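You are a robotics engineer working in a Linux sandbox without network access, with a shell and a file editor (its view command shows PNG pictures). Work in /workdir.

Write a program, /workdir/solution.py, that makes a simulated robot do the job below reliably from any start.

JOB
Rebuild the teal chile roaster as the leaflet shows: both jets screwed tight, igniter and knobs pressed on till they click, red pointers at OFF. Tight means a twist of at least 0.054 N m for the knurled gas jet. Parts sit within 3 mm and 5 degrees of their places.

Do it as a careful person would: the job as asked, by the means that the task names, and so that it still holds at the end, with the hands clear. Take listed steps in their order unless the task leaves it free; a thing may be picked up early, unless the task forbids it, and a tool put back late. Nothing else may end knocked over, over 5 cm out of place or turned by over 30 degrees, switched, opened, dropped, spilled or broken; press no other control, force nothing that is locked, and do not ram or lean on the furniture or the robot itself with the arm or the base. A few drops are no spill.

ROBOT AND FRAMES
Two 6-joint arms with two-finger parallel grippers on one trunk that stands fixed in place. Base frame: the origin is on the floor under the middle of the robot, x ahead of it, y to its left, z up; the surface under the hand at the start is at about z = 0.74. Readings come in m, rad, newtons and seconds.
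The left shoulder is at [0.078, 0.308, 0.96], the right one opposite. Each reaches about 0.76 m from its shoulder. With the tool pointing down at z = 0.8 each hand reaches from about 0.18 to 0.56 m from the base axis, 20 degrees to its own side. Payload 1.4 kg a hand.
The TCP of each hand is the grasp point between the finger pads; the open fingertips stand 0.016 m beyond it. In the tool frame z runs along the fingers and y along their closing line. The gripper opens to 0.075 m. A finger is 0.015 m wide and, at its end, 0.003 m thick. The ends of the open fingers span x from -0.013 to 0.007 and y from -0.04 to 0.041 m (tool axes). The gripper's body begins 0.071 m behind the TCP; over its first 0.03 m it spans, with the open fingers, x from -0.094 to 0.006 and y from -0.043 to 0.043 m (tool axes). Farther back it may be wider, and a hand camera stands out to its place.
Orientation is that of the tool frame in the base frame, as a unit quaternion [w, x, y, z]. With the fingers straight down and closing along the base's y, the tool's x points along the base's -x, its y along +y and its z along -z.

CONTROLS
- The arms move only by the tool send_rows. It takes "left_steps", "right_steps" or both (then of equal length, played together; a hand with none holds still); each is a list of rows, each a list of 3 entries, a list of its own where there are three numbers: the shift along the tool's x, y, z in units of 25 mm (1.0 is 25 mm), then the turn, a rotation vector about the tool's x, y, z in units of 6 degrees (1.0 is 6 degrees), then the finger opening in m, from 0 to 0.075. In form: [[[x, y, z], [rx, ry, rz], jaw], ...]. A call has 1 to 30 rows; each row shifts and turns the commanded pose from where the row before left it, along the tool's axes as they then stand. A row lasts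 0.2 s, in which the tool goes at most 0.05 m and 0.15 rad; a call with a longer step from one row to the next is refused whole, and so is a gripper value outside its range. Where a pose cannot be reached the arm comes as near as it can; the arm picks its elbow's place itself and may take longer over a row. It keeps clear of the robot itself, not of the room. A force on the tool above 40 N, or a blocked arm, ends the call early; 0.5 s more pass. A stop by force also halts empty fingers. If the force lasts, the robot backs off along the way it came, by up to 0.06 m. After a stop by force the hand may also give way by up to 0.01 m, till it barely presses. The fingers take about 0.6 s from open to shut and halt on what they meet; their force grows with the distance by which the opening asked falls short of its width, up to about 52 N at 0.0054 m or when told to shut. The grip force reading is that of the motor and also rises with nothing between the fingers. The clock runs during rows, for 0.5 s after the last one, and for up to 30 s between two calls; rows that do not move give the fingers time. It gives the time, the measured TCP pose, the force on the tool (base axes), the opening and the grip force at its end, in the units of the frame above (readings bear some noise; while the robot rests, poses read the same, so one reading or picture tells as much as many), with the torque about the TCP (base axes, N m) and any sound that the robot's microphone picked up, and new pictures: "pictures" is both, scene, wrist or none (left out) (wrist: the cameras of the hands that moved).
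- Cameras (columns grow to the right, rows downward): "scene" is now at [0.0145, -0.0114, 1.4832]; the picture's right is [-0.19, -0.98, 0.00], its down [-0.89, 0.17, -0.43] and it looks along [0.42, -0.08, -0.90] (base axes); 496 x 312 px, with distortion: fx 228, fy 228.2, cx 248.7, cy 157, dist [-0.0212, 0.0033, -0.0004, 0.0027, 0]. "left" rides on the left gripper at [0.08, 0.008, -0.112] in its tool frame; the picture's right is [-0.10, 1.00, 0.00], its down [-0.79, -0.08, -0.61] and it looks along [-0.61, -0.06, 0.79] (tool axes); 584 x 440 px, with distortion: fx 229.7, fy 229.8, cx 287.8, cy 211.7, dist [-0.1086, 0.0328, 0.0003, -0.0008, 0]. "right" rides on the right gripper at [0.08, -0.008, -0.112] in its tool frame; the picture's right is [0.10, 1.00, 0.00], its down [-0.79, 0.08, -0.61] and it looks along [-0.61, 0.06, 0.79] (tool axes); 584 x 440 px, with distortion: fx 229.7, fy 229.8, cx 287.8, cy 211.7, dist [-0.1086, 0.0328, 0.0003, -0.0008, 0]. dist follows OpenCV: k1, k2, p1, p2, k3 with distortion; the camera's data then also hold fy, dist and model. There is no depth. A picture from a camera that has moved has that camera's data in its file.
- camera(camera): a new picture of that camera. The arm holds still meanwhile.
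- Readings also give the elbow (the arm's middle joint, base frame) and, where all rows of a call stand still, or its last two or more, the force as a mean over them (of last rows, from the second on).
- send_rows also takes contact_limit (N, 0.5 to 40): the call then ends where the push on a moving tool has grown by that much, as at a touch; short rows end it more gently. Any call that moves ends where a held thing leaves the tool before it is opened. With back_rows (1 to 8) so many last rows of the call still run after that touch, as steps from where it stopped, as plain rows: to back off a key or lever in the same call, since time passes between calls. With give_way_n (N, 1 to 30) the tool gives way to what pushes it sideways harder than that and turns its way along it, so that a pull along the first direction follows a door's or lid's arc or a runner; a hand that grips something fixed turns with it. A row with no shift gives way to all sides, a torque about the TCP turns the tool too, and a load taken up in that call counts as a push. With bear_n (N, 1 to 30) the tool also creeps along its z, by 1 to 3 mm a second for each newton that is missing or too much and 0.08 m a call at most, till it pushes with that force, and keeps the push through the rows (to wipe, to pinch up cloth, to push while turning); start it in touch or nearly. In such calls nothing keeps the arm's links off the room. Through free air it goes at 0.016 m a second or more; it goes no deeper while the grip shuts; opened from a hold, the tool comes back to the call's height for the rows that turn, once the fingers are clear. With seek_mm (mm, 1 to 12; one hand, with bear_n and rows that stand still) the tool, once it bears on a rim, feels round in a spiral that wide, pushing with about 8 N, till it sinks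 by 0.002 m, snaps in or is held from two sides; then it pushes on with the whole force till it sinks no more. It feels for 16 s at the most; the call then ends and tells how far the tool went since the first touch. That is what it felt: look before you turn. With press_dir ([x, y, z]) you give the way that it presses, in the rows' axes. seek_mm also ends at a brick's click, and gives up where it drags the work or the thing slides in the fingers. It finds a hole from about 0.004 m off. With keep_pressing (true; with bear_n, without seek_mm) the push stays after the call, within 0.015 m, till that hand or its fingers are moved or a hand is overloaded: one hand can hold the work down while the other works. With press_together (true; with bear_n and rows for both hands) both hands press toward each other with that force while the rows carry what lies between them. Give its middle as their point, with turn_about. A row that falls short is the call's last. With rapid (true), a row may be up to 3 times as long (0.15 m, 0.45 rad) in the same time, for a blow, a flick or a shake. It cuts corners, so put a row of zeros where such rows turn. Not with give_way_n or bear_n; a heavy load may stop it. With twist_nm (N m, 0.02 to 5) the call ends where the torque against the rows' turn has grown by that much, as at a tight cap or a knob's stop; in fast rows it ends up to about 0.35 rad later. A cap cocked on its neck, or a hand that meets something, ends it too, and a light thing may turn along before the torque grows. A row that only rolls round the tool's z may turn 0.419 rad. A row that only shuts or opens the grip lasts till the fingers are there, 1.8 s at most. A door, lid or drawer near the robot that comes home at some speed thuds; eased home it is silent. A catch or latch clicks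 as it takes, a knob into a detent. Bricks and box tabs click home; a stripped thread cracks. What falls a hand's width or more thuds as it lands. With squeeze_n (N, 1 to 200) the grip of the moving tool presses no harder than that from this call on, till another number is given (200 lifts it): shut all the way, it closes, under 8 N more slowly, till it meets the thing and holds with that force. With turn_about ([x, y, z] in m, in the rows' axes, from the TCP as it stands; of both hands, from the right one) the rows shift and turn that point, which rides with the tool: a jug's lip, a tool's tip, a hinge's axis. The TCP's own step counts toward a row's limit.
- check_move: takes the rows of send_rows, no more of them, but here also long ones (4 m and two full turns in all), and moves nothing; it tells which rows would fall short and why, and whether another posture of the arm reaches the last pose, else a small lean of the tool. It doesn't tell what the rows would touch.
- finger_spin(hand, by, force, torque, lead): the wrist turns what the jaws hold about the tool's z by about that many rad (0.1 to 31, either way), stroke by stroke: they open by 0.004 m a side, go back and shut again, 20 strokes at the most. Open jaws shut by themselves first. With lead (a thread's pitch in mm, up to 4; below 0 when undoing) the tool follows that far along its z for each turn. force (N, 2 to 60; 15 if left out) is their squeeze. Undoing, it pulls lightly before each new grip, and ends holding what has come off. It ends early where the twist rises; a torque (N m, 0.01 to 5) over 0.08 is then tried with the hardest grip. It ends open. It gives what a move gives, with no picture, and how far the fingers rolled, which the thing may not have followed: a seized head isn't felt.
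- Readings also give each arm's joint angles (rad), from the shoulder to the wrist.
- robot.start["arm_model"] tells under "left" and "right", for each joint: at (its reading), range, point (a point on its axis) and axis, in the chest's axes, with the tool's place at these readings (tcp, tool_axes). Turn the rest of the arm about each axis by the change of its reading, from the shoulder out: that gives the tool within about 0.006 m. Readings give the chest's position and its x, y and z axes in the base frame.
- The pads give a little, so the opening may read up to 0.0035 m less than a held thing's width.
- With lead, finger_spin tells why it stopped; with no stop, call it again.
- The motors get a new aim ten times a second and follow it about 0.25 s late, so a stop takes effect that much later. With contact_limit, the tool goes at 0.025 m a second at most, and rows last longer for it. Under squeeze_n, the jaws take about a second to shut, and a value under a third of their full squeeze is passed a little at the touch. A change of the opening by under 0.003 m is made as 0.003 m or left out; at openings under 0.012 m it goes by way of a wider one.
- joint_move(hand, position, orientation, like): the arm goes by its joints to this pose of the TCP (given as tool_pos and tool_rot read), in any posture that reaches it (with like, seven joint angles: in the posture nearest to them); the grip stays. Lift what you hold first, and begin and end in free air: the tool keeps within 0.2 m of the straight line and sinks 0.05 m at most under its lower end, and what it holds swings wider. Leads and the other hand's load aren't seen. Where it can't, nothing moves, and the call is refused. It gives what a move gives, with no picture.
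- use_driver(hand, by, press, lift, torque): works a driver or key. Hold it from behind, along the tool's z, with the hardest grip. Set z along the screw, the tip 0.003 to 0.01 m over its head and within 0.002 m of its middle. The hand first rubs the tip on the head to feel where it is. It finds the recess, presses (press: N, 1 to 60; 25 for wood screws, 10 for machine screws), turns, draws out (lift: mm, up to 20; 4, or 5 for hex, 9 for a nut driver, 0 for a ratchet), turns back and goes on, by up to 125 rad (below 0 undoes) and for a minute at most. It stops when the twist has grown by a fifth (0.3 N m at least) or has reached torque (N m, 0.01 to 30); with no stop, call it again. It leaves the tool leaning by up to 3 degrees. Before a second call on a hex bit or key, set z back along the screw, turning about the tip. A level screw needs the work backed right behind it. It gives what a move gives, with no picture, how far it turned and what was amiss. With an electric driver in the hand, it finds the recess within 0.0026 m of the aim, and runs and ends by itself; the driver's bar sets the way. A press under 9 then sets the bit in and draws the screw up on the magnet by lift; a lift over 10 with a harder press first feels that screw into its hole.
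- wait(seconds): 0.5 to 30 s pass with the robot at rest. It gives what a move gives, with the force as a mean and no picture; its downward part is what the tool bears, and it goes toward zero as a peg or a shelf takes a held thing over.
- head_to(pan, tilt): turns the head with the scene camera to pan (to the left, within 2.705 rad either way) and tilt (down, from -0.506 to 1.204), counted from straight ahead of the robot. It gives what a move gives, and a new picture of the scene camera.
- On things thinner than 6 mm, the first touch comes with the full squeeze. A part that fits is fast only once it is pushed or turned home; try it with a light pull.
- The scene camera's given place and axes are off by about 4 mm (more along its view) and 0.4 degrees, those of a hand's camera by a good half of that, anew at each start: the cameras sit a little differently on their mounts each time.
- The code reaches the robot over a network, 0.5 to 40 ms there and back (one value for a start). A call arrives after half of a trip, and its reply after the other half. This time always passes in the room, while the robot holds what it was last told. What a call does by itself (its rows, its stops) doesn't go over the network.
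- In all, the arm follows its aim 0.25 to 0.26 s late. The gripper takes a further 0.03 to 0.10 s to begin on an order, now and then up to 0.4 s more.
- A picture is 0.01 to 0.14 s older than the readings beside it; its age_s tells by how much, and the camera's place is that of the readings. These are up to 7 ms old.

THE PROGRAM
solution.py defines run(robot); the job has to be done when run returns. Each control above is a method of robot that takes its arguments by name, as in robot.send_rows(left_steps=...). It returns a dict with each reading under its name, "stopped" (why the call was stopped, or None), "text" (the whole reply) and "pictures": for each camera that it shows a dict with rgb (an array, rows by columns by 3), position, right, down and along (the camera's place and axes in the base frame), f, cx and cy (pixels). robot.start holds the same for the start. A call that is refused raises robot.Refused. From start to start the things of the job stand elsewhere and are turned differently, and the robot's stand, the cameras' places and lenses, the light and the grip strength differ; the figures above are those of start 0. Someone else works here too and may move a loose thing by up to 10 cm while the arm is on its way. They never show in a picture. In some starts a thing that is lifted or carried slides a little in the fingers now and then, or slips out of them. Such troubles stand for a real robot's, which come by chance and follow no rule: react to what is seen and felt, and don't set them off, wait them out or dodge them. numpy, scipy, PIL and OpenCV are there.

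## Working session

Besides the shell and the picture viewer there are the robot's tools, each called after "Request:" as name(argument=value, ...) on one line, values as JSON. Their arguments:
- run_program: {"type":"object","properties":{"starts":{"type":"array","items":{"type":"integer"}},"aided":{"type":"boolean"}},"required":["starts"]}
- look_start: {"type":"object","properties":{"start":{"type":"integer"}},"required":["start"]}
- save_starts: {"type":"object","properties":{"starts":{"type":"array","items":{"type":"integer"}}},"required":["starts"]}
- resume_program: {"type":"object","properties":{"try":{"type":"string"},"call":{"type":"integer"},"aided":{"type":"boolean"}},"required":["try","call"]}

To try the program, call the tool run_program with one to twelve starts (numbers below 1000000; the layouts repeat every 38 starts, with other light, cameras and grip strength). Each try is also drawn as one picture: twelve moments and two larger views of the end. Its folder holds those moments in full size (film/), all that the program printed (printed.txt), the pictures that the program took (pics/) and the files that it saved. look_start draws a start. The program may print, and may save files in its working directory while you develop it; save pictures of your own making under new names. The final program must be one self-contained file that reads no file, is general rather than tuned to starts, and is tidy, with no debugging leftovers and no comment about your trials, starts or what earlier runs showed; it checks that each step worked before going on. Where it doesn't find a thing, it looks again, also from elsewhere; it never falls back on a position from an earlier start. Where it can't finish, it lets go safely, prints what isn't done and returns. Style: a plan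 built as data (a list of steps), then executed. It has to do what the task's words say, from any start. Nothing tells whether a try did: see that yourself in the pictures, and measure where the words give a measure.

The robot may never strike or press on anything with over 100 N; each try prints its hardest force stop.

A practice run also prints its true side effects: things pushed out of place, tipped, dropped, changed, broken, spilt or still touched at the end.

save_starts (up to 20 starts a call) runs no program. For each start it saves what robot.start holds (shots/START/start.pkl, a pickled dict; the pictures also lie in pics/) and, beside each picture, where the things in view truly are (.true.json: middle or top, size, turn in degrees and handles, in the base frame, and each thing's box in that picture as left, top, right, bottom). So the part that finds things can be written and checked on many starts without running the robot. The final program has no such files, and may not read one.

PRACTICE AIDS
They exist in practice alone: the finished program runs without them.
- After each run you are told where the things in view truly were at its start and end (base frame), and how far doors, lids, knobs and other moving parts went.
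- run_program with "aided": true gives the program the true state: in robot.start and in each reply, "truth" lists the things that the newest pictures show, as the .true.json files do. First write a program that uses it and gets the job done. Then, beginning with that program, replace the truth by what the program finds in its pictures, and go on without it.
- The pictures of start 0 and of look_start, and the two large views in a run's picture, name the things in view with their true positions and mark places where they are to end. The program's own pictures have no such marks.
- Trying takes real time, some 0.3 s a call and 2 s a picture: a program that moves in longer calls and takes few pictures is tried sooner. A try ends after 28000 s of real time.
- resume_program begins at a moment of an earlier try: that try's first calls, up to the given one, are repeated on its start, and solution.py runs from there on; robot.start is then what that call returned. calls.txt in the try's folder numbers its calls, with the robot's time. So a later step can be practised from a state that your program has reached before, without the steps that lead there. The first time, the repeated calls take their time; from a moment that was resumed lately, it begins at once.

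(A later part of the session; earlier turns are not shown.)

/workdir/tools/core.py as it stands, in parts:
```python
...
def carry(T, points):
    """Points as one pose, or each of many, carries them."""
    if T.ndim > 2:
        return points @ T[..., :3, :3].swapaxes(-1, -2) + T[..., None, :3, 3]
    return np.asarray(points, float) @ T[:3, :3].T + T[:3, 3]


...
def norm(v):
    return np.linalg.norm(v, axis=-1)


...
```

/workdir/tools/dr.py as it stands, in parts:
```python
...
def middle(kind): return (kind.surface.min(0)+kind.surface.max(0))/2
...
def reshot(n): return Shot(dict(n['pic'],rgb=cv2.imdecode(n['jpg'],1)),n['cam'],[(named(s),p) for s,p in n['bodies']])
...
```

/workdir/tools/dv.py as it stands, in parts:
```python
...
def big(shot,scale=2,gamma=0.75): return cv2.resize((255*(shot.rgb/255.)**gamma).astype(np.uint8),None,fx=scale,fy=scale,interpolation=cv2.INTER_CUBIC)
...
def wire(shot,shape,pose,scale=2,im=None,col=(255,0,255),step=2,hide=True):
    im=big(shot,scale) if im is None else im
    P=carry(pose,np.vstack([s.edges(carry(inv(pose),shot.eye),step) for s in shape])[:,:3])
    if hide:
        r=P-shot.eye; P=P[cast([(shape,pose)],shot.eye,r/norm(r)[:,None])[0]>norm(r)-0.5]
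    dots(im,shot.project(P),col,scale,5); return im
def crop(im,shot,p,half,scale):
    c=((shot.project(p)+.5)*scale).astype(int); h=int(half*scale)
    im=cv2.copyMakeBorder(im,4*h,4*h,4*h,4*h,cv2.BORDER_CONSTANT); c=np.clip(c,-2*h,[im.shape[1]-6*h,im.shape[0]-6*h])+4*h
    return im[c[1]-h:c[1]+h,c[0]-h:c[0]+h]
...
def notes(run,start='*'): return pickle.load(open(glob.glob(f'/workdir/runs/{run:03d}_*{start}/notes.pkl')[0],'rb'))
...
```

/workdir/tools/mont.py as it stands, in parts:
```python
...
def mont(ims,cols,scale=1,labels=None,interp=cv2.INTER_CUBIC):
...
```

Request:
run_program(starts=[0,1,10,20,9,11,32,34], aided=true)

```text
start 0: the program ran to its end; ended at 1591 s after 855 calls; force stops 1, the hardest at 40 N; side effects: none; picture: runs/037_start0/film.png
truly, at the start (base frame, m): chile roaster middle [0.59, -0.053, 0.779], turned -91.0 degrees; burner body middle [0.678, 0.186, 0.767], turned 2.0 degrees; large flame ring middle [0.697, 0.317, 0.753], turned -90.0 degrees; large flame cover middle [0.548, 0.315, 0.752], turned -90.0 degrees; small flame ring middle [0.569, 0.148, 0.753], turned -84.0 degrees; small flame cover middle [0.402, 0.229, 0.747], turned 67.0 degrees; pan support middle [0.514, -0.335, 0.784], turned -180.0 degrees; pan support middle [0.514, -0.375, 0.784], turned -180.0 degrees; pan support middle [0.514, -0.415, 0.784], turned -180.0 degrees; pan support middle [0.514, -0.455, 0.784], turned -180.0 degrees; roasting screen middle [0.67, -0.362, 0.758], turned -88.0 degrees; knurled gas jet middle [0.472, -0.235, 0.77], turned -90.0 degrees; knurled gas jet middle [0.518, -0.235, 0.77], turned -90.0 degrees; spark igniter middle [0.495, -0.285, 0.769], turned -90.0 degrees; gas knob middle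 [0.45, 0.147, 0.758], turned 2.0 degrees; gas knob middle [0.479, 0.203, 0.76], turned -170.0 degrees
truly, at the end (base frame, m): chile roaster middle [0.339, -0.057, 0.779], turned -96.0 degrees; burner body middle [0.359, -0.06, 0.822], turned -95.0 degrees; large flame cover middle [0.358, -0.059, 0.838], turned -163.0 degrees; small flame ring middle [0.358, -0.06, 0.843], turned -152.0 degrees; small flame cover middle [0.358, -0.06, 0.851], turned 62.0 degrees; pan support middle [0.514, -0.335, 0.784], turned 180.0 degrees; pan support middle [0.514, -0.375, 0.784], turned 180.0 degrees; pan support middle [0.514, -0.415, 0.784], turned 180.0 degrees; pan support middle [0.514, -0.455, 0.784], turned 180.0 degrees; roasting screen middle [0.67, -0.362, 0.758], turned -88.0 degrees; spark igniter middle [0.287, -0.052, 0.817], turned -92.0 degrees; gas knob middle [0.45, 0.147, 0.758], turned 2.0 degrees; gas knob middle [0.479, 0.203, 0.76], turned -170.0 degrees; mill spindle middle [0.495, 0.448, 0.838], turned -90.0 degrees; crank washer middle [0.495, 0.498, 0.778], turned -90.0 degrees; spindle block middle [0.495, 0.47, 0.758], turned -90.0 degrees
Stopped, because the fingers did not close on the part. Not done:
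- set on the small flame cover
- put in the back left pan support
- put in the back right pan support
- put in the front left pan support
- put in the front right pan support
- press on the left knob
- press on the right knob
- lay the screen on the supports

start 1: the program ran to its end; ended at 1012 s after 553 calls; force stops 0; side effects: none; picture: runs/037_start1/film.png
truly, at the start (base frame, m): chile roaster middle [0.61, 0.001, 0.779], turned -90.0 degrees; burner body middle [0.763, 0.207, 0.767], turned -91.0 degrees; large flame ring middle [0.718, 0.36, 0.753], turned -88.0 degrees; large flame cover middle [0.548, 0.365, 0.752], turned -90.0 degrees; small flame ring middle [0.6, 0.181, 0.753], turned 127.0 degrees; small flame cover middle [0.401, 0.355, 0.747], turned -110.0 degrees; pan support middle [0.514, -0.285, 0.784], turned -180.0 degrees; pan support middle [0.514, -0.325, 0.784], turned -180.0 degrees; pan support middle [0.514, -0.365, 0.784], turned -180.0 degrees; pan support middle [0.514, -0.405, 0.784], turned -180.0 degrees; roasting screen middle [0.672, -0.3, 0.758], turned -90.0 degrees; knurled gas jet middle [0.472, -0.185, 0.77], turned -90.0 degrees; knurled gas jet middle [0.518, -0.185, 0.77], turned -90.0 degrees; spark igniter middle [0.443, -0.264, 0.746], turned 89.0 degrees; gas knob middle [0.524, 0.19, 0.76], turned -151.0 degrees; gas knob middle [0.495, 0.259, 0.76], turned -125.0 degrees
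truly, at the end (base frame, m): chile roaster middle [0.339, 0.007, 0.779], turned -83.0 degrees; burner body middle [0.763, 0.207, 0.767], turned -91.0 degrees; large flame ring middle [0.718, 0.36, 0.753], turned -88.0 degrees; large flame cover middle [0.548, 0.365, 0.752], turned -90.0 degrees; small flame ring middle [0.6, 0.181, 0.753], turned 127.0 degrees; small flame cover middle [0.401, 0.355, 0.747], turned -110.0 degrees; pan support middle [0.514, -0.285, 0.784], turned -180.0 degrees; pan support middle [0.514, -0.325, 0.784], turned -180.0 degrees; pan support middle [0.514, -0.365, 0.784], turned -180.0 degrees; pan support middle [0.514, -0.405, 0.784], turned -180.0 degrees; roasting screen middle [0.672, -0.3, 0.758], turned -90.0 degrees; knurled gas jet middle [0.358, 0.032, 0.808], turned -8.0 degrees; knurled gas jet middle [0.363, -0.012, 0.808], turned -75.0 degrees; spark igniter middle [0.295, 0.033, 0.806], turned -16.0 degrees; gas knob middle [0.524, 0.19, 0.76], turned -151.0 degrees; gas knob middle [0.495, 0.259, 0.76], turned -125.0 degrees
Stopped, because the fingers did not close on the part. Not done:
- press in the igniter
- set the burner body over the jets
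- set on the large flame ring
- set on the large flame cover
- set on the small flame ring
- set on the small flame cover
- put in the back left pan support
- put in the back right pan support
- put in the front left pan support
- put in the front right pan support
- press on the left knob
- press on the right knob
- lay the screen on the supports

start 10: the program ran to its end; ended at 790 s after 445 calls; force stops 0; side effects: none; picture: runs/037_start10/film.png
truly, at the start (base frame, m): chile roaster middle [0.557, -0.011, 0.779], turned -87.0 degrees; burner body middle [0.685, 0.221, 0.767], turned 107.0 degrees; large flame ring middle [0.647, 0.367, 0.753], turned -90.0 degrees; large flame cover middle [0.498, 0.365, 0.752], turned -90.0 degrees; small flame ring middle [0.556, 0.175, 0.753], turned 86.0 degrees; small flame cover middle [0.53, 0.255, 0.753], turned -90.0 degrees; pan support middle [0.464, -0.285, 0.784], turned -180.0 degrees; pan support middle [0.464, -0.325, 0.784], turned -180.0 degrees; pan support middle [0.464, -0.365, 0.784], turned -180.0 degrees; pan support middle [0.464, -0.405, 0.784], turned -180.0 degrees; roasting screen middle [0.622, -0.3, 0.758], turned -90.0 degrees; knurled gas jet middle [0.422, -0.185, 0.77], turned -90.0 degrees; knurled gas jet middle [0.468, -0.185, 0.77], turned -90.0 degrees; spark igniter middle [0.5, -0.247, 0.746], turned 75.0 degrees; gas knob middle [0.425, 0.178, 0.76], turned 12.0 degrees; gas knob middle [0.396, 0.258, 0.757], turned -39.0 degrees
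truly, at the end (base frame, m): chile roaster middle [0.338, -0.01, 0.779], turned -93.0 degrees; burner body middle [0.685, 0.221, 0.767], turned 107.0 degrees; large flame ring middle [0.647, 0.367, 0.753], turned -90.0 degrees; large flame cover middle [0.498, 0.365, 0.752], turned -90.0 degrees; small flame ring middle [0.556, 0.175, 0.753], turned 86.0 degrees; small flame cover middle [0.53, 0.255, 0.753], turned -90.0 degrees; pan support middle [0.436, -0.402, 0.784], turned 169.0 degrees; pan support middle [0.428, -0.441, 0.784], turned 169.0 degrees; pan support middle [0.421, -0.482, 0.785], turned 169.0 degrees; pan support middle [0.414, -0.52, 0.784], turned 169.0 degrees; roasting screen middle [0.625, -0.295, 0.758], turned -95.0 degrees; knurled gas jet middle [0.361, 0.011, 0.808], turned 28.0 degrees; knurled gas jet middle [0.359, -0.033, 0.808], turned -70.0 degrees; spark igniter middle [0.509, -0.25, 0.746], turned -14.0 degrees; gas knob middle [0.425, 0.178, 0.76], turned 12.0 degrees; gas knob middle [0.396, 0.258, 0.757], turned -39.0 degrees
Stopped, because something is in the fingers' way. Not done:
- press in the igniter
- set the burner body over the jets
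- set on the large flame ring
- set on the large flame cover
- set on the small flame ring
- set on the small flame cover
- put in the back left pan support
- put in the back right pan support
- put in the front left pan support
- put in the front right pan support
- press on the left knob
- press on the right knob
- lay the screen on the supports

start 20: the program ran to its end; ended at 1216 s after 625 calls; force stops 0; side effects: none; picture: runs/037_start20/film.png
truly, at the start (base frame, m): chile roaster middle [0.623, 0.06, 0.779], turned -90.0 degrees; burner body middle [0.709, 0.268, 0.767], turned -90.0 degrees; large flame ring middle [0.755, 0.41, 0.753], turned -104.0 degrees; large flame cover middle [0.559, 0.411, 0.752], turned -90.0 degrees; small flame ring middle [0.592, 0.23, 0.753], turned -90.0 degrees; small flame cover middle [0.529, 0.303, 0.753], turned 47.0 degrees; pan support middle [0.514, -0.235, 0.784], turned -180.0 degrees; pan support middle [0.514, -0.275, 0.784], turned -180.0 degrees; pan support middle [0.514, -0.315, 0.784], turned -180.0 degrees; pan support middle [0.514, -0.355, 0.784], turned -180.0 degrees; roasting screen middle [0.672, -0.25, 0.758], turned -90.0 degrees; knurled gas jet middle [0.472, -0.135, 0.77], turned -90.0 degrees; knurled gas jet middle [0.518, -0.135, 0.77], turned -90.0 degrees; spark igniter middle [0.44, -0.174, 0.746], turned -99.0 degrees; gas knob middle [0.507, 0.233, 0.76], turned -65.0 degrees; gas knob middle [0.41, 0.396, 0.754], turned -2.0 degrees
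truly, at the end (base frame, m): chile roaster middle [0.334, 0.063, 0.779], turned -82.0 degrees; burner body middle [0.709, 0.268, 0.767], turned -90.0 degrees; large flame ring middle [0.755, 0.41, 0.753], turned -104.0 degrees; large flame cover middle [0.559, 0.411, 0.752], turned -90.0 degrees; small flame ring middle [0.592, 0.23, 0.753], turned -90.0 degrees; small flame cover middle [0.529, 0.303, 0.753], turned 47.0 degrees; pan support middle [0.514, -0.235, 0.784], turned 180.0 degrees; pan support middle [0.514, -0.275, 0.784], turned 180.0 degrees; pan support middle [0.514, -0.315, 0.784], turned 180.0 degrees; pan support middle [0.514, -0.355, 0.784], turned 180.0 degrees; roasting screen middle [0.672, -0.25, 0.758], turned -90.0 degrees; knurled gas jet middle [0.353, 0.087, 0.808], turned -53.0 degrees; knurled gas jet middle [0.352, 0.062, 0.807], turned -173.0 degrees; spark igniter middle [0.44, -0.174, 0.746], turned -99.0 degrees; gas knob middle [0.507, 0.233, 0.76], turned -65.0 degrees; gas knob middle [0.41, 0.396, 0.754], turned -2.0 degrees
Stopped, because the gas jet is not where it was. Not done:
- screw in the right gas jet
- press in the igniter
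- set the burner body over the jets
- set on the large flame ring
- set on the large flame cover
- set on the small flame ring
- set on the small flame cover
- put in the back left pan support
- put in the back right pan support
- put in the front left pan support
- put in the front right pan support
- press on the left knob
- press on the right knob
- lay the screen on the supports

start 9: the program ran to its end; ended at 1379 s after 703 calls; force stops 0; side effects: none; picture: runs/037_start9/film.png
truly, at the start (base frame, m): chile roaster middle [0.512, -0.002, 0.779], turned 89.0 degrees; burner body middle [0.647, 0.221, 0.767], turned -90.0 degrees; large flame ring middle [0.647, 0.367, 0.753], turned -90.0 degrees; large flame cover middle [0.498, 0.365, 0.752], turned -90.0 degrees; small flame ring middle [0.53, 0.183, 0.753], turned -90.0 degrees; small flame cover middle [0.53, 0.255, 0.753], turned -90.0 degrees; pan support middle [0.464, -0.285, 0.784], turned 180.0 degrees; pan support middle [0.464, -0.325, 0.784], turned 180.0 degrees; pan support middle [0.464, -0.365, 0.784], turned 180.0 degrees; pan support middle [0.464, -0.405, 0.784], turned 180.0 degrees; roasting screen middle [0.62, -0.322, 0.758], turned -94.0 degrees; knurled gas jet middle [0.422, -0.185, 0.77], turned -90.0 degrees; knurled gas jet middle [0.468, -0.185, 0.77], turned -90.0 degrees; spark igniter middle [0.389, -0.239, 0.746], turned 137.0 degrees; gas knob middle [0.445, 0.187, 0.76], turned -65.0 degrees; gas knob middle [0.445, 0.259, 0.76], turned -125.0 degrees
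truly, at the end (base frame, m): chile roaster middle [0.344, -0.002, 0.779], turned 92.0 degrees; burner body middle [0.323, -0.004, 0.822], turned -88.0 degrees; large flame cover middle [0.322, -0.004, 0.838], turned -150.0 degrees; small flame ring middle [0.323, -0.004, 0.843], turned 93.0 degrees; small flame cover middle [0.53, 0.255, 0.753], turned -90.0 degrees; pan support middle [0.464, -0.285, 0.784], turned 180.0 degrees; pan support middle [0.464, -0.325, 0.784], turned 180.0 degrees; pan support middle [0.464, -0.365, 0.784], turned 180.0 degrees; pan support middle [0.464, -0.405, 0.784], turned 180.0 degrees; roasting screen middle [0.62, -0.322, 0.758], turned -94.0 degrees; spark igniter middle [0.396, 0.0, 0.817], turned -157.0 degrees; gas knob middle [0.445, 0.187, 0.76], turned -65.0 degrees; gas knob middle [0.445, 0.259, 0.76], turned -125.0 degrees; mill spindle middle [0.445, 0.498, 0.838], turned -90.0 degrees; crank washer middle [0.445, 0.548, 0.778], turned -90.0 degrees; spindle block middle [0.445, 0.52, 0.758], turned -90.0 degrees
Stopped, because the small flame ring does not sit right. Not done:
- set on the small flame ring
- set on the small flame cover
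- put in the back left pan support
- put in the back right pan support
- put in the front left pan support
- put in the front right pan support
- press on the left knob
- press on the right knob
- lay the screen on the supports

start 11: the program ran to its end; ended at 1493 s after 775 calls; force stops 0; side effects: none; picture: runs/037_start11/film.png
truly, at the start (base frame, m): chile roaster middle [0.568, -0.013, 0.779], turned -88.0 degrees; burner body middle [0.647, 0.221, 0.767], turned -90.0 degrees; large flame ring middle [0.63, 0.349, 0.753], turned -91.0 degrees; large flame cover middle [0.454, 0.371, 0.752], turned -87.0 degrees; small flame ring middle [0.53, 0.183, 0.753], turned -90.0 degrees; small flame cover middle [0.546, 0.245, 0.753], turned -173.0 degrees; pan support middle [0.464, -0.285, 0.784], turned -180.0 degrees; pan support middle [0.464, -0.325, 0.784], turned -180.0 degrees; pan support middle [0.464, -0.365, 0.784], turned -180.0 degrees; pan support middle [0.464, -0.405, 0.784], turned -180.0 degrees; roasting screen middle [0.626, -0.401, 0.758], turned 89.0 degrees; knurled gas jet middle [0.422, -0.185, 0.77], turned -90.0 degrees; knurled gas jet middle [0.468, -0.185, 0.77], turned -90.0 degrees; spark igniter middle [0.389, -0.229, 0.746], turned 139.0 degrees; gas knob middle [0.469, 0.174, 0.76], turned -133.0 degrees; gas knob middle [0.477, 0.26, 0.76], turned -178.0 degrees
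truly, at the end (base frame, m): chile roaster middle [0.337, -0.012, 0.779], turned -94.0 degrees; burner body middle [0.359, -0.012, 0.822], turned -94.0 degrees; large flame cover middle [0.358, -0.013, 0.838], turned 175.0 degrees; small flame ring middle [0.359, -0.012, 0.843], turned -5.0 degrees; small flame cover middle [0.546, 0.245, 0.753], turned -173.0 degrees; pan support middle [0.464, -0.285, 0.784], turned -180.0 degrees; pan support middle [0.464, -0.325, 0.784], turned -180.0 degrees; pan support middle [0.464, -0.365, 0.784], turned -180.0 degrees; pan support middle [0.464, -0.405, 0.784], turned -180.0 degrees; roasting screen middle [0.626, -0.401, 0.758], turned 89.0 degrees; spark igniter middle [0.285, -0.008, 0.817], turned -158.0 degrees; gas knob middle [0.469, 0.174, 0.76], turned -133.0 degrees; gas knob middle [0.477, 0.26, 0.76], turned -178.0 degrees; mill spindle middle [0.445, 0.498, 0.838], turned -90.0 degrees; crank washer middle [0.445, 0.548, 0.778], turned -90.0 degrees; spindle block middle [0.445, 0.52, 0.758], turned -90.0 degrees
Stopped, because the small flame ring does not sit right. Not done:
- set on the small flame ring
- set on the small flame cover
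- put in the back left pan support
- put in the back right pan support
- put in the front left pan support
- put in the front right pan support
- press on the left knob
- press on the right knob
- lay the screen on the supports

start 32: the program ran to its end; ended at 1590 s after 765 calls; force stops 0; side effects: none; picture: runs/037_start32/film.png
truly, at the start (base frame, m): chile roaster middle [0.573, 0.05, 0.779], turned -90.0 degrees; burner body middle [0.657, 0.265, 0.767], turned 25.0 degrees; large flame ring middle [0.7, 0.423, 0.753], turned -176.0 degrees; large flame cover middle [0.498, 0.415, 0.752], turned -90.0 degrees; small flame ring middle [0.391, 0.395, 0.75], turned -7.0 degrees; small flame cover middle [0.515, 0.288, 0.753], turned -142.0 degrees; pan support middle [0.464, -0.235, 0.784], turned -180.0 degrees; pan support middle [0.464, -0.275, 0.784], turned -180.0 degrees; pan support middle [0.464, -0.315, 0.784], turned -180.0 degrees; pan support middle [0.464, -0.355, 0.784], turned -180.0 degrees; roasting screen middle [0.622, -0.25, 0.758], turned -90.0 degrees; knurled gas jet middle [0.422, -0.135, 0.77], turned -90.0 degrees; knurled gas jet middle [0.468, -0.135, 0.77], turned -90.0 degrees; spark igniter middle [0.497, -0.199, 0.746], turned -96.0 degrees; gas knob middle [0.39, 0.254, 0.754], turned 118.0 degrees; gas knob middle [0.353, 0.321, 0.754], turned -77.0 degrees
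truly, at the end (base frame, m): chile roaster middle [0.333, 0.053, 0.779], turned -84.0 degrees; burner body middle [0.657, 0.265, 0.767], turned 25.0 degrees; large flame ring middle [0.7, 0.423, 0.753], turned -176.0 degrees; large flame cover middle [0.498, 0.415, 0.752], turned -90.0 degrees; small flame ring middle [0.391, 0.395, 0.75], turned -7.0 degrees; small flame cover middle [0.515, 0.288, 0.753], turned -142.0 degrees; pan support middle [0.464, -0.235, 0.784], turned -180.0 degrees; pan support middle [0.464, -0.275, 0.784], turned -180.0 degrees; pan support middle [0.464, -0.315, 0.784], turned -180.0 degrees; pan support middle [0.464, -0.355, 0.784], turned -180.0 degrees; roasting screen middle [0.622, -0.25, 0.758], turned -90.0 degrees; knurled gas jet middle [0.364, 0.025, 0.807], turned -109.0 degrees; knurled gas jet middle [0.353, 0.077, 0.808], turned 105.0 degrees; gas knob middle [0.39, 0.254, 0.754], turned 118.0 degrees; gas knob middle [0.353, 0.321, 0.754], turned -77.0 degrees; mill spindle middle [0.445, 0.548, 0.838], turned -90.0 degrees
Stopped, because the gas jet does not sit right. Not done:
- screw in the right gas jet
- press in the igniter
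- set the burner body over the jets
- set on the large flame ring
- set on the large flame cover
- set on the small flame ring
- set on the small flame cover
- put in the back left pan support
- put in the back right pan support
- put in the front left pan support
- put in the front right pan support
- press on the left knob
- press on the right knob
- lay the screen on the supports

start 34: the program ran to its end; ended at 763 s after 415 calls; force stops 0; side effects: none; picture: runs/037_start34/film.png
truly, at the start (base frame, m): chile roaster middle [0.594, -0.052, 0.779], turned -88.0 degrees; burner body middle [0.697, 0.171, 0.767], turned -90.0 degrees; large flame ring middle [0.697, 0.317, 0.753], turned -90.0 degrees; large flame cover middle [0.548, 0.315, 0.752], turned -90.0 degrees; small flame ring middle [0.571, 0.136, 0.753], turned 178.0 degrees; small flame cover middle [0.58, 0.205, 0.753], turned -90.0 degrees; pan support middle [0.514, -0.335, 0.784], turned -180.0 degrees; pan support middle [0.514, -0.375, 0.784], turned -180.0 degrees; pan support middle [0.514, -0.415, 0.784], turned -180.0 degrees; pan support middle [0.514, -0.455, 0.784], turned 180.0 degrees; roasting screen middle [0.672, -0.35, 0.758], turned -90.0 degrees; knurled gas jet middle [0.472, -0.235, 0.77], turned -90.0 degrees; knurled gas jet middle [0.518, -0.235, 0.77], turned -90.0 degrees; gas knob middle [0.445, 0.177, 0.757], turned -74.0 degrees; gas knob middle [0.424, 0.254, 0.754], turned 22.0 degrees; mill spindle middle [0.495, 0.448, 0.838], turned -90.0 degrees
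truly, at the end (base frame, m): chile roaster middle [0.33, -0.048, 0.779], turned -93.0 degrees; burner body middle [0.697, 0.171, 0.767], turned -90.0 degrees; large flame ring middle [0.697, 0.317, 0.753], turned -90.0 degrees; large flame cover middle [0.548, 0.315, 0.752], turned -90.0 degrees; small flame ring middle [0.571, 0.136, 0.753], turned 178.0 degrees; small flame cover middle [0.58, 0.205, 0.753], turned -90.0 degrees; pan support middle [0.512, -0.338, 0.785], turned -180.0 degrees; pan support middle [0.513, -0.376, 0.784], turned -180.0 degrees; pan support middle [0.513, -0.417, 0.784], turned -180.0 degrees; pan support middle [0.513, -0.457, 0.784], turned -180.0 degrees; roasting screen middle [0.672, -0.444, 0.758], turned -88.0 degrees; knurled gas jet middle [0.351, -0.071, 0.808], turned -93.0 degrees; knurled gas jet middle [0.353, -0.027, 0.808], turned -87.0 degrees; spark igniter middle [0.551, -0.299, 0.746], turned -55.0 degrees; gas knob middle [0.445, 0.177, 0.757], turned -74.0 degrees; gas knob middle [0.424, 0.254, 0.754], turned 22.0 degrees
Stopped, because the igniter is not where it was. Not done:
- press in the igniter
- set the burner body over the jets
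- set on the large flame ring
- set on the large flame cover
- set on the small flame ring
- set on the small flame cover
- put in the back left pan support
- put in the back right pan support
- put in the front left pan support
- put in the front right pan support
- press on the left knob
- press on the right knob
- lay the screen on the supports
```

```bash
cd /workdir; python tools/lg.py 37 | cut -c1-700
```

```text
##### 037_start0
#0 t0 get_bearings:
#13 t28 bring_roaster: #54<send_rows stopped in row 3 (right hand): the arm was blocked; the c> !!#54[the right arm stopped: stopped in row 3 (right hand): the arm ] #74<send_rows right hand out of reach, approached as far as the arm can> #97<send_rows right hand out of reach, approached as far as the arm can> #98<send_rows right hand out of reach, approached as far as the arm can>
#112 t164 survey_parts:
#125 t198 left gas jet: R0 !!#135[something is in the fingers' way] R0 l.73 d1.5 i.93 i.66 [1.7 3.7 -2.7] 1.51 -0.12 !!#164[the gas jet does not sit right] R0 l.61 d12.8 l.67 d11.2 l.64 d10.6 l.58 d10.6 l.59 d10.1 l.67 d9.5 l.64 d8.7 #232<send_rows stopped in row 1 (right hand): the force on the tool pass> !!#232[the right arm stopped: stopped in row 1 (right hand): the forc] R2 l.72 d0.7 i.68 i.65 [0.2 -0.5 -0.2] 2.45 -0.14 SCREW 1113/0.11
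#367 t654 right gas jet: R1 !!#381[the gas jet is not where it was] R0 l.86 d0.7 i.80 i.84 [0.3 -0.3 1. ] 0.88 0.09 SCREW 1089/0.20
#515 t923 in the igniter: L0 !!#522[the igniter is not where it was] Linf !!#527[the igniter lies where no hand can take it] R0 l.32 d1.4 i.98 i.53 [1.8 3.9 -4. ] 0.54 0.12 !!#580[the igniter does not sit right] L0 !!#586[the igniter is not where it was] L0 l.60 d12.7 l.57 d5.7 i.87 i.85 [0.6 -0.1 -0.7] 0.69 -1.07 PRESS 16N
#640 t1146 over the jets: L21 l.60 d-0.9 i.69 i.80 [-0.5 -1.6 -0.3] 0.37 -0.03
#669 t1209 large flame ring: L22 l.91 d0.0 i.85 i.70 [0. -2.2 0.1] 1.28 -0.31
#698 t1269 large flame cover: L0 l.63 d-0.4 i.83 i.89 [-1.4 -2. -1.8] 0.63 -0.08
#724 t1323 small flame ring: L10 l.76 d0.5 i.90 i.79 [-0. -0.9 1.7] 3.90 0.06
#752 t1376 small flame cover: L5 l.70 d0.7 i.44 i.37 [1.8 -6. 1.1] 2.91 -0.11 !!#780[the small flame cover does not sit right] R0 l.75 d6.0 l.61 d5.1 l.67 d-0.1 i.61 i.40 [0.2 -8.9 6.1] 3.50 0.04 !!#827[the small flame cover does not sit right] R1 !!#832[the small flame cover is not where it was] R4 !!#842[the fingers did not close on the part] R4 !!#854[the fingers did not close on the part]
#854 t1585 stand_back: END t1591 real 1878 cpu 68
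##### 037_start1
#0 t0 get_bearings:
#12 t24 bring_roaster: #55<send_rows stopped in row 3 (left hand): the arm was blocked; the co> !!#55[the left arm stopped: stopped in row 3 (left hand): the arm wa] #98<send_rows left hand out of reach, approached as far as the arm can:> #99<send_rows left hand out of reach, approached as far as the arm can:> #127<send_rows left hand out of reach, approached as far as the arm can:> #128<send_rows left hand out of reach, approached as far as the arm can:>
#142 t216 survey_parts:
#156 t252 left gas jet: R0 l.50 d5.9 l.82 d1.0 i.88 i.84 [0. 0.2 1.1] 1.73 -0.09 SCREW 1105/0.11
#303 t525 right gas jet: R0 l.70 d6.1 l.71 d6.2 l.60 d6.5 l.65 d1.8 i.87 i.74 [0.5 -0.4 0.1] 1.56 0.19 SCREW 1129/0.20
#464 t825 in the igniter: R55 via l.64 d-0.3 R24 l.51 !!#495[the roaster is not where it was] l.52 d1.1 i.59 i.29 [-3.2 6.6 -0.2] 4.94 0.29 !!#520[the igniter does not sit right] L1 !!#531[the fingers did not close on the part] L0 !!#542[the fingers did not close on the part] L1 !!#552[the fingers did not close on the part]
#552 t1006 stand_back: END t1012 real 1327 cpu 37
##### 037_start10
#0 t0 get_bearings:
#13 t28 bring_roaster: #52<send_rows stopped in row 3 (right hand): the arm was blocked; the c> !!#52[the right arm stopped: stopped in row 3 (right hand): the arm ] #94<send_rows right hand out of reach, approached as far as the arm can> #95<send_rows right hand out of reach, approached as far as the arm can>
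#109 t165 survey_parts:
#122 t197 left gas jet: R0 l.72 d-0.3 i.90 i.72 [0.2 -0.2 0.3] 2.68 -0.11 SCREW 1129/0.18
#260 t440 right gas jet: R0 l.81 d-0.3 i.87 i.79 [-0.1 -0.2 1.1] 0.58 -0.14 SCREW 1081/0.26
#389 t657 in the igniter: R54 !!#398[something is in the fingers' way] R52 !!#410[the fingers did not close on the part] R51 !!#422[something is in the fingers' way] R63 !!#433[something is in the fingers' way] R58 !!#444[something is in the fingers' way]
#444 t786 stand_back: END t790 real 1015 cpu 49
##### 037_start11
#0 t0 get_bearings:
#12 t25 bring_roaster: #79<send_rows right hand out of reach, approached as far as the arm can>
#91 t138 survey_parts:
#104 t170 left gas jet: R0 !!#108[the gas jet is not where it was] R0 l.60 d2.0 i.90 i.60 [0.2 -0.2 0.8] 2.20 0.00 SCREW 1113/0.19
#243 t422 right gas jet: R0 l.89 d2.3 i.88 i.70 [0.4 -0.4 1.3] 0.76 -0.12 SCREW 1097/0.18
#376 t652 in the igniter: R0 !!#379[the igniter is not where it was] R348 R52 via l.70 d-0.2 R23 l.67 d-2.3 i.72 i.64 [1.7 3.8 -5.1] 1.31 0.75 !!#442[the igniter does not sit right] L0 !!#448[the igniter is not where it was] L0 l.57 d12.9 l.42 d5.7 i.92 i.82 [0.2 -0.4 -0.6] 1.26 0.09 PRESS 16N
#503 t921 over the jets: L15 l.68 d-0.5 i.79 i.80 [1.1 0.3 -0.6] 0.14 -1.95
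#532 t982 large flame ring: L12 l.94 d-0.1 i.88 i.76 [1.1 -0.2 -0.1] 0.51 -0.09
#556 t1029 large flame cover: L0 l.50 d-0.9 i.74 i.84 [-0.3 0. -1.9] 0.61 -0.26
#580 t1079 small flame ring: L4 l.77 d1.4 i.78 i.76 [1.6 0.4 1.2] 4.19 0.32 !!#606[the small flame ring does not sit right] L4 l.77 d5.3 l.79 d11.7 l.84 d5.3 i.82 i.75 [1.7 0.8 1.5] 6.47 0.63 !!#653[the small flame ring does not sit right] L4 l.76 d12.1 l.74 d11.9 l.80 d5.4 i.75 i.83 [-0.3 -1. 5.4] 4.17 -0.19 !!#698[the small flame ring does not sit right] L4 l.78 d5.9 l.78 d12.0 l.73 d5.0 i.70 i.71 [1.7 1.5 1.1] 6.82 0.29 !!#743[the small flame ring does not sit right] R5 l.71 d1.5 i.81 i.66 [0.6 1. 1.6] 4.53 0.34 !!#774[the small flame ring does not sit right]
#774 t1489 stand_back: END t1493 real 1898 cpu 67
##### 037_start20
#0 t0 get_bearings:
#14 t31 bring_roaster: #29<send_rows stopped in row 4 (left hand): the arm was blocked; the co> !!#29[the left arm stopped: stopped in row 4 (left hand): the arm wa] #94<send_rows left hand out of reach, approached as far as the arm can:>
#106 t166 survey_parts:
#120 t195 left gas jet: R8 l.88 d0.3 i.95 i.83 [-2.4 -3. 4.5] 2.38 -0.05 !!#148[the gas jet does not sit right] L0 l.78 d0.1 i.14 i.28 !!#179[the gas jet is not on its seat] R8 l.86 d5.7 l.80 d5.9 l.74 d1.3 i.95 i.68 [-2.4 -3.3 4.3] 2.43 -0.08 !!#227[the gas jet does not sit right] L0 l.90 d-3.0 i.00 i.76 [0.5 0. 0.2] 0.99 0.13 SCREW 1113/0.13
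#364 t642 right gas jet: L0 l.76 d3.6 l.51 d3.5 l.56 d4.1 l.56 d3.8 l.55 d3.7 l.71 d3.9 l.50 d3.6 l.46 d4.0 l.56 d4.3 l.58 d4.1 l.71 d4.3 l.70 d4.2 l.71 d4.3 i.36 i.54 [8.7 -0.3 7.5] 1.07 -0.21 !!#478[the gas jet does not sit right] L0 !!#483[the gas jet is not where it was] L0 l.45 d4.8 l.50 d4.9 l.57 d4.3 l.44 d4.3 l.56 d4.0 l.62 d4.7 l.53 d4.7 l.52 d5.0 l.66 d4.6 l.66 d4.5 l.63 d4.6 l.61 d4.5 l.67 d4.6 i.19 i.27 !!#605[the gas jet is not on its seat] L0 !!#618[the fingers did not close on the part] L0 !!#624[the gas jet is not where it was]
#624 t1212 stand_back: END t1216 real 1579 cpu 35
##### 037_start32
#0 t0 get_bearings:
#14 t32 bring_roaster: #82<send_rows left hand out of reach, approached as far as the arm can:> #108<send_rows left hand out of reach, approached as far as the arm can:> #109<send_rows left hand out of reach, approached as far as the arm can:>
#123 t193 survey_parts:
#137 t228 left gas jet: R5 l.90 d1.5 i.95 i.74 [-2.1 -3.2 5.1] 2.82 -0.04 !!#163[the gas jet does not sit right] L0 l.64 d0.4 i.28 i.37 !!#190[the gas jet is not on its seat] R4 l.85 d2.8 l.85 d2.5 i.93 i.71 [0.7 0.1 0.9] 0.59 0.20 SCREW 1082/0.12
#335 t597 right gas jet: R2 l.95 d4.0 l.88 d4.6 l.00 d4.6 l.85 d4.7 l.00 d4.2 l.90 d4.6 l.89 d4.7 l.99 d4.9 l.87 d4.8 l.89 d5.1 l.92 d5.2 l.89 d5.3 l.97 d5.2 i.75 i.53 [8. -4.3 2.4] 0.13 0.03 !!#468[the gas jet does not sit right] L0 !!#479[something is in the fingers' way] R3 l.75 d4.4 l.81 d3.2 l.85 d3.4 l.88 d4.1 l.80 d4.0 l.83 d4.2 l.83 d3.8 l.85 d3.8 l.95 d3.6 l.00 d3.4 l.80 d3.2 l.90 d2.3 i.30 i.32 !!#594[the gas jet is not on its seat] L0 l.80 d3.8 l.84 d3.5 l.93 d3.7 l.83 d3.6 l.86 d3.6 l.81 d3.6 l.86 d4.4 l.87 d3.8 l.83 d4.1 l.71 d4.2 l.77 d4.2 l.64 d4.4 l.68 d4.4 i.48 i.27 [5.1 -1.1 5.3] 0.46 0.16 !!#718[the gas jet does not sit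 right] L0 l.65 d5.0 l.93 d10.9 l.79 d3.5 i.59 i.43 [3
#764 t1586 stand_back: END t1590 real 2017 cpu 50
##### 037_start34
#0 t0 get_bearings:
#13 t28 bring_roaster:
#84 t129 survey_parts:
#97 t164 left gas jet: R1 l.73 d0.0 i.93 i.86 [0.2 -0.1 0.5] 3.62 -0.05 SCREW 1105/0.16
#229 t400 right gas jet: R0 l.79 d0.8 i.83 i.84 [0.2 -0.2 1. ] 0.31 -0.15 SCREW 1089/0.13
#360 t624 in the igniter: R1077 R136 !!#372[no finger gets behind the igniter] R59 !!#387[the fingers did not close on the part] R55 !!#400[the fingers did not close on the part] R85 !!#406[the igniter is not where it was] R65 !!#414[the igniter is not where it was]
#414 t759 stand_back: END t763 real 1052 cpu 67
##### 037_start9
#0 t0 get_bearings:
#13 t28 bring_roaster: #33<send_rows stopped in row 3 (left hand): the arm was blocked; the co> !!#33[the left arm stopped: stopped in row 3 (left hand): the arm wa]
#62 t110 survey_parts:
#75 t145 left gas jet: R0 l.77 d1.7 i.85 i.78 [0. 0.2 0.9] 1.27 0.15 SCREW 1105/0.17
#203 t365 right gas jet: R0 l.80 d5.2 l.83 d5.3 l.87 d1.3 i.00 i.75 [0.5 -0.1 1.1] 2.31 -0.13 SCREW 1121/0.19
#351 t631 in the igniter: R89 R45 via l.49 d-0.7 R20 l.78 d-2.6 i.93 i.50 [-0.6 1.1 -1.2] 2.52 0.37 PRESS 20N
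#434 t820 over the jets: L21 l.69 d-0.4 i.79 i.79 [-1. 0.6 -0.3] 0.16 -0.12
#461 t879 large flame ring: L14 l.95 d0.8 i.81 i.84 [-0.3 1.4 0.6] 0.48 0.44
#487 t932 large flame cover: L0 l.63 d-1.1 i.80 i.88 [0.3 0.4 -2. ] 0.48 -0.13
#515 t989 small flame ring: L4 l.95 d3.9 l.90 d9.9 l.89 d3.6 i.95 i.74 [-0. 3. 4.7] 1.78 -0.08 !!#552[the small flame ring does not sit right] L3 l.89 d5.3 l.88 d11.4 l.79 d5.0 i.94 i.78 [-1.4 1.5 1.4] 5.08 0.87 !!#593[the small flame ring does not sit right] L4 l.95 d5.2 l.97 d5.4 l.97 d5.0 l.91 d11.3 l.92 d4.4 i.94 i.78 [-0.5 0.9 1.8] 6.08 0.38 !!#645[the small flame ring does not sit right] L4 l.86 d0.5 i.93 i.82 [-0.3 1. 1.3] 4.96 0.11 !!#672[the small flame ring does not sit right] L4 l.88 d0.8 i.90 i.87 [0.7 1.8 4.5] 2.87 -0.28 !!#702[the small flame ring does not sit right]
#702 t1375 stand_back: END t1378 real 1687 cpu 61
```

```bash
cd /workdir; python tools/lg.py 37 20 1 106 262 | cut -c1-200 | head -70
```

```text
##### 037_start20
#106 ===== survey_parts real 233 cpu 5
#113 again roasting screen s0.73 n411 | err [-3.7 -8.9 -1.7] tilt 0 dyaw -0.5
#113 again pan support s0.56 n75 | err [-2.8 -9.1 0.4] tilt 0 dyaw -4.3
#113 again pan support s0.82 n78 | err [-3.6 -7.9 0.8] tilt 0 dyaw 0.1
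#113 again pan support s0.87 n69 | err [-4.2 -8.3 0.5] tilt 0 dyaw 0.9
#120 again large flame cover s0.87 n141 | err [ 2.8 -4.3 -0.9] tilt 0
#120 again large flame ring s0.94 n128 | err [ 3.4 -6.6 -2.1] tilt 0
#120 again burner body s0.91 n107 | err [ 0.8 -5.8 -1.1] tilt 0 dyaw -0.2
#120 again small flame cover s0.97 n67 | err [ 0.7 -3.8 -1.8] tilt 0
#120 ===== seat_part screw in the left gas jet real 273 cpu 16
#120 route 7.76 right (515.4 -141.1 762.0 | yaw -0.3 tilt 0.0) (512.6 -141.8 782.8 | yaw 14.7 tilt 20.0)
#124 again gas jet s0.78 n38 | err [-1.5 -6.4 -0.7] tilt 0
#129 gripped 13.30 13.70 (-0.1 1.2 -0.9 | 0.1 0.0 0.2)
#133 load gas jet s0.88 n26 (0.7 0.6 0.0 | -0.4 0.1 0.3) | err [-0.4 -2. -0.6] rel [ 1.1 0.9 -0.6] true [ 0.1 28.1 18.5] tilt 1
#137 poised (-0.1 -0.2 8.5 | -0.0 -0.1 0.1) [0. 0.] w13.3 bend 1.03
#139 lowered (-0.9 1.1 0.3 | 0.0 -0.1 -0.0) 0.35 w13.3 bend 1.04
#145 inspect gas jet s0.95 n43 | err [-1.2 -1.4 1.1] rel [0.7 1.7 1.1] true [-0.8 21.1 3.5] tilt 0
#148 inspect gas jet s0.83 n41 | err [-3. -5.4 4. ] rel [-1.3 -1.8 4. ] true [-0.8 21.1 3.5] tilt 0
#148 confirm [-2.4 -3. 4.5] 2.38 -0.05
#148 TROUBLE the gas jet does not sit right
#150 route 0.36 left (349.7 81.5 807.5 | yaw 37.4 tilt 2.4) (351.7 82.7 826.9 | yaw -3.6 tilt 2.4)
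#154 again gas jet s0.67 n36 | err [ 1.3 -0.9 -4.2] rel [ 3.6 2.2 -4.2] true [-0.8 21.1 3.5] tilt 0
#160 gripped 13.90 13.70 (-1.0 0.4 -1.3 | 0.3 0.1 -0.2)
#164 load gas jet s0.78 n24 (-0.3 -0.1 -0.2 | -0.0 0.0 0.0) | err [ 1.6 -0.8 -4.7] rel [ 3.9 2.2 -4.7] true [-1.4 24.2 23.5] tilt 0
#168 poised (0.9 -0.1 10.0 | -0.1 0.1 0.1) [0. 0.] w13.9 bend 1.49
#170 lowered (1.6 -2.0 0.1 | -0.1 -0.1 0.1) 0.12 w13.6 bend 1.50
#176 inspect gas jet s0.14 n39 | err [14.3 21.9 4.2] rel [19.8 22.8 4.2] true [-15.7 2. -0.5] tilt 90
#179 inspect gas jet s0.28 n40 | err [11.8 11.4 2.9] rel [15.8 12.5 2.9] true [-15.7 2. -0.5] tilt 90
#179 TROUBLE the gas jet is not on its seat
#181 route 7.70 right (469.2 -140.3 762.0 | yaw -0.3 tilt 0.0) (466.3 -140.3 782.8 | yaw -0.3 tilt 20.0)
#185 again gas jet s0.69 n39 | err [-2.6 -5.3 -0.5] tilt 0
#192 gripped 13.90 13.70 (0.9 1.3 -0.6 | -0.1 -0.1 0.1)
#196 load gas jet s0.86 n29 (1.1 0.2 0.4 | 0.1 0.2 -0.0) | err [-2.3 -3.7 1. ] rel [-0.3 -0.6 1. ] true [-2.4 24.4 18.5] tilt 1
#200 poised (-0.8 0.6 10.8 | 0.0 -0.1 -0.1) [0. 0.] w13.9 bend 1.02
#202 lowered (1.8 -0.2 5.8 | 0.4 -0.8 0.1) 5.79 w13.9 bend 1.05
#204 load gas jet s0.80 n30 (-0.0 0.2 0.1 | -0.1 0.4 0.1) | err [-1.8 -3.7 0.9] rel [ 0.2 -0.5 0.9] true [-0.4 24.1 17.5] tilt 0
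#208 poised (0.5 3.8 10.8 | 0.0 0.0 0.2) [0.8 1.2] w13.9 bend 1.01
#210 lowered (1.8 3.4 5.9 | 0.6 -0.6 0.2) 5.90 w13.9 bend 1.04
#212 load gas jet s0.74 n34 (0.1 -0.0 0.2 | -0.1 -0.0 0.0) | err [-2.9 -2.7 1. ] rel [-0.6 0.3 1. ] true [ 0.6 24. 19.5] tilt 0
#216 poised (-1.2 -2.1 7.9 | -0.0 0.2 0.1) [-0.8 -1.2] w13.9 bend 1.05
#218 lowered (-1.2 -1.9 1.3 | 0.0 -0.1 -0.1) 1.32 w13.9 bend 1.07
#224 inspect gas jet s0.95 n42 | err [-1.7 -1.4 0.8] rel [0.7 1.6 0.8] true [-0.8 21.1 3.5] tilt 0
#227 inspect gas jet s0.68 n41 | err [-3.2 -5.3 3.8] rel [-1.3 -2. 3.8] true [-0.8 21.1 3.5] tilt 0
#227 confirm [-2.4 -3.3 4.3] 2.43 -0.08
#227 TROUBLE the gas jet does not sit right
#229 route 0.36 left (349.5 81.5 807.3 | yaw 52.3 tilt 2.4) (351.2 83.1 826.7 | yaw 11.6 tilt 2.4)
#233 again gas jet s0.58 n36 | err [-0.5 -1.7 -4.2] rel [ 2. 1.3 -4.2] true [-0.8 21.1 3.5] tilt 0
#239 gripped 13.90 13.70 (-1.0 0.4 0.1 | -0.1 -0.0 -0.1)
#243 load gas jet s0.90 n25 (-1.8 -0.2 -0.6 | 0.0 -0.2 0.0) | err [ 0.6 -0.9 -3.4] rel [ 3.1 2. -3.4] true [-0.6 23.1 22.5] tilt 1
#247 poised (0.5 -0.3 9.9 | 0.1 -0.0 0.0) [0. 0.] w13.9 bend 1.49
#249 lowered (1.3 0.6 -3.1 | 0.2 -0.4 0.1) -3.08 w13.9 bend 1.52
#255 inspect gas jet s1.00 n43 | err [-1.1 -2.4 -1.4] rel [ 1.3 0.6 -1.4] true [-0.8 21.1 3.5] tilt 0
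#258 inspect gas jet s0.76 n37 | err [-0.8 -1.7 -0.3] rel [ 1.5 1.2 -0.3] true [-0.8 21.1 3.5] tilt 0
#258 confirm [0.5 0. 0.2] 0.99 0.13
#258 ===== screw screw in the left gas jet real 602 cpu 23
```

```bash
cd /workdir; python tools/lg.py 37 20 2 0 180 | grep -E "sight|fingers|=====|inspect|again gas" | cut -c1-170 | head -70
```

```text
#0 ===== get_bearings real 0 cpu 0
#5 fingers (261.2 301.3 908.6 | yaw 165.4 tilt 0.2) s0.99 n96 [ 0.8 -1.7 -1.1] 
#8 sight roaster s0.87 n373 (7.1 4.8 5.1 | 2.9 -1.8 -1.9) 2.52 | err (-1.8 -10.6 0.0 | 0.0 0.0 0.5)
#8 sight stand s0.93 n84 (-2.7 2.6 0.9 | -0.0 0.1 -0.4) 0.76 
#11 fingers (259.4 -297.3 909.4 | yaw 69.0 tilt 0.5) s0.72 n96 [ 1.4 -0.3 -2.1] 
#14 sight roaster s0.78 n390 (-0.6 -1.5 -24.3 | -1.4 3.9 -0.0) 4.50 | err (-1.0 -6.2 0.0 | 0.0 0.0 0.1)
#14 sight board s0.45 n119 (2.6 13.7 4.0 | 0.9 0.0 0.0) 7.16 
#14 ===== bring_roaster real 40 cpu 4
#18 sight roaster s0.67 n361 (0.4 -0.9 0.8 | 0.1 0.2 0.1) 0.44 | err (-0.8 -3.6 0.0 | 0.0 0.0 0.1)
#18 sight stand s0.94 n129 (-0.2 5.5 0.3 | -0.1 -0.0 0.1) 0.84 
#35 sight roaster s0.73 n333 (2.4 2.2 0.1 | 0.1 0.0 1.1) 0.39 | err (-2.6 -4.7 0.0 | 0.0 0.0 -0.9)
#35 sight stand s0.86 n123 (0.6 -2.1 0.1 | -0.0 -0.0 -0.1) 0.68 
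#56 sight roaster s0.78 n365 (3.3 2.8 0.3 | -0.0 0.1 2.3) 1.11 | err (-4.0 -5.2 0.0 | 0.0 0.0 -2.9)
#56 sight stand s0.66 n89 (1.4 1.4 0.4 | -0.0 -0.0 -0.0) 1.01 
#59 sight roaster s0.80 n335 (-1.1 -0.0 0.6 | -0.0 -0.0 -0.4) 2.36 | err (-1.3 -3.0 0.0 | 0.0 0.0 -0.8)
#80 sight roaster s0.86 n342 (3.5 2.4 0.6 | -0.2 0.0 2.7) 1.94 | err (-5.0 -3.3 0.0 | 0.0 0.0 -2.9)
#83 sight roaster s0.80 n321 (-0.9 0.3 0.6 | -0.0 0.0 -0.1) 1.60 | err (-2.0 -1.0 0.0 | 0.0 0.0 -0.3)
#106 sight roaster s0.80 n341 (0.6 1.3 0.4 | -0.2 -0.0 1.7) 0.89 | err (-2.4 -1.9 0.0 | 0.0 0.0 -2.4)
#106 ===== survey_parts real 233 cpu 5
#110 sight stand s0.85 n211 (0.4 2.1 4.6 | 0.1 1.3 0.4) 4.08 
#113 sight stand s0.96 n133 (2.2 0.6 5.2 | 0.1 1.0 -0.2) 6.18 
#117 sight board s0.81 n233 (-4.1 6.7 -3.7 | 1.0 0.6 -0.3) 9.10 
#120 sight board s0.97 n169 (0.8 -0.9 -2.6 | 0.6 -0.3 0.1) 4.92 
#120 ===== seat_part screw in the left gas jet real 273 cpu 16
#124 sight board s0.97 n66 (0.4 -0.1 -2.5 | -0.3 0.6 -0.1) 1.17 
#124 sight stand s0.98 n186 (1.3 0.4 2.0 | -0.2 0.8 -0.1) 4.95 
#124 again gas jet (516.5 -141.4 761.8 | yaw -0.2 tilt 0.0) s0.78 n38 | err [-1.5 -6.4 -0.7] tilt 0
#133 sight roaster s0.65 n277 (-0.4 -4.9 2.7 | 0.1 0.7 0.1) 8.23 | err (-1.9 -1.3 0.0 | 0.0 0.0 -0.6)
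#145 sight roaster s0.78 n316 (-0.9 -0.1 0.9 | 0.5 0.7 0.1) 2.58 | err (-1.6 -3.1 0.0 | 0.0 0.0 -0.6)
#145 sight board s0.98 n65 (2.7 1.6 0.9 | 0.0 -0.1 0.2) 3.17 
#145 inspect gas jet (351.6 85.4 804.7 | yaw 37.4 tilt 2.0) s0.95 n43 | err [-1.2 -1.4 1.1] rel [0.7 1.7 1.1] true [-0.8 21.1 3.5] tilt 0
#148 sight roaster s0.71 n253 (0.3 -0.4 0.1 | 0.3 0.0 0.0) 0.88 | err (-1.9 -3.3 0.0 | 0.0 0.0 -0.5)
#148 sight board s0.96 n115 (1.7 -0.4 1.6 | 0.3 -0.1 -0.1) 2.80 
#148 inspect gas jet (349.7 81.5 807.5 | yaw 37.4 tilt 2.4) s0.83 n41 | err [-3. -5.4 4. ] rel [-1.3 -1.8 4. ] true [-0.8 21.1 3.5] tilt 0
#154 sight roaster s0.83 n311 (-0.2 -0.6 -0.3 | -0.5 0.3 -0.2) 2.03 | err (-2.1 -3.5 0.0 | 0.0 0.0 -0.5)
#154 again gas jet (354.3 86.1 799.3 | yaw 37.4 tilt 0.0) s0.67 n36 | err [ 1.3 -0.9 -4.2] rel [ 3.6 2.2 -4.2] true [-0.8 21.1 3.5] tilt 0
#164 sight roaster s0.84 n275 (-0.4 -0.5 0.2 | -0.1 0.0 -0.1) 1.19 | err (-2.1 -3.5 0.0 | 0.0 0.0 -0.6)
#176 sight roaster s0.89 n312 (-0.8 0.8 -0.9 | 0.0 0.2 -0.0) 1.51 | err (-2.2 -3.6 0.0 | 0.0 0.0 -0.6)
#176 sight board s0.99 n98 (-0.0 0.3 0.1 | 0.1 0.0 0.0) 0.13 
#176 sight stand s1.00 n74 (0.1 -1.2 1.5 | -0.2 -0.1 -0.2) 2.78 
#176 inspect gas jet (355.3 87.9 803.7 | yaw 37.5 tilt 0.3) s0.14 n39 | err [14.3 21.9 4.2] rel [19.8 22.8 4.2] true [-15.7 2. -0.5] tilt 90
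#179 sight roaster s0.80 n291 (1.2 0.3 0.0 | -0.4 -0.2 -0.1) 1.93 | err (-2.4 -3.4 0.0 | 0.0 0.0 -0.6)
#179 sight board s0.97 n116 (1.8 -1.5 -0.4 | 0.0 0.1 -0.1) 4.60 
#179 inspect gas jet (352.8 77.3 802.4 | yaw 37.5 tilt 0.6) s0.28 n40 | err [11.8 11.4 2.9] rel [15.8 12.5 2.9] true [-15.7 2. -0.5] tilt 90
```

```bash
cd /workdir; cat > tools/nv.py <<'E'
"""nv.py run start out n1,n2.. [tagprefix] [half] : crops of fits"""
import sys; sys.path.insert(0,'/workdir/tools')
from dr import *
def model_of(tag): return next((m for m in (*KINDS,*LANDMARKS) if tag.endswith(m.name)),None)
def view(items,out,half=45,scale=5,cols=4,plain=False):
    ims=[];lab=[]
    for n in items:
        m=model_of(n['tag']); s=reshot(n); c=carry(n['pose'],middle(m)) if isinstance(m,Kind) else n['pose'][:3,3]
        if plain: ims.append(crop(big(s,scale),s,c,half,scale)[...,::-1]); lab.append('')
        ims.append(crop(wire(s,m.shape,n['pose'],scale,step=1.5),s,c,half,scale)[...,::-1]); lab.append(f"#{n['n']} {n['tag']}")
    cv2.imwrite('/workdir/v/'+out,mont(ims,cols,1,lab))
def pickn(run,start,calls,pre=('inspect','load','again')):
    return [n for n in notes(run,start) if n['n'] in calls and n['tag'].startswith(pre)]
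if __name__=='__main__':
    a=sys.argv; half=int(a[5]) if len(a)>5 else 45
    view(pickn(int(a[1]),'start'+a[2],list(map(int,a[3].split(','))),tuple(a[4].split(',')) if len(a)>4 else ('inspect','load','again')),'a.png',half,max(1,round(200/half)),plain=len(a)>6)
E
python tools/nv.py 37 20 145,148,224,227 inspect 30 plain; python - <<'E'
import sys; sys.path.insert(0,'/workdir/tools')
from nv import *
for n in pickn(37,'start20',[145,148]): d=n['pose'][:3,3]-n['cam'][:3,3]; print(d,norm(d),d/norm(d)*10)
E
```

```text
[  84.7  -58.3 -130. ] 165.76370649193302 [ 5.1 -3.5 -7.8]
[  43.4   95.4 -124.2] 162.54437786828208 [ 2.7  5.9 -7.6]
```

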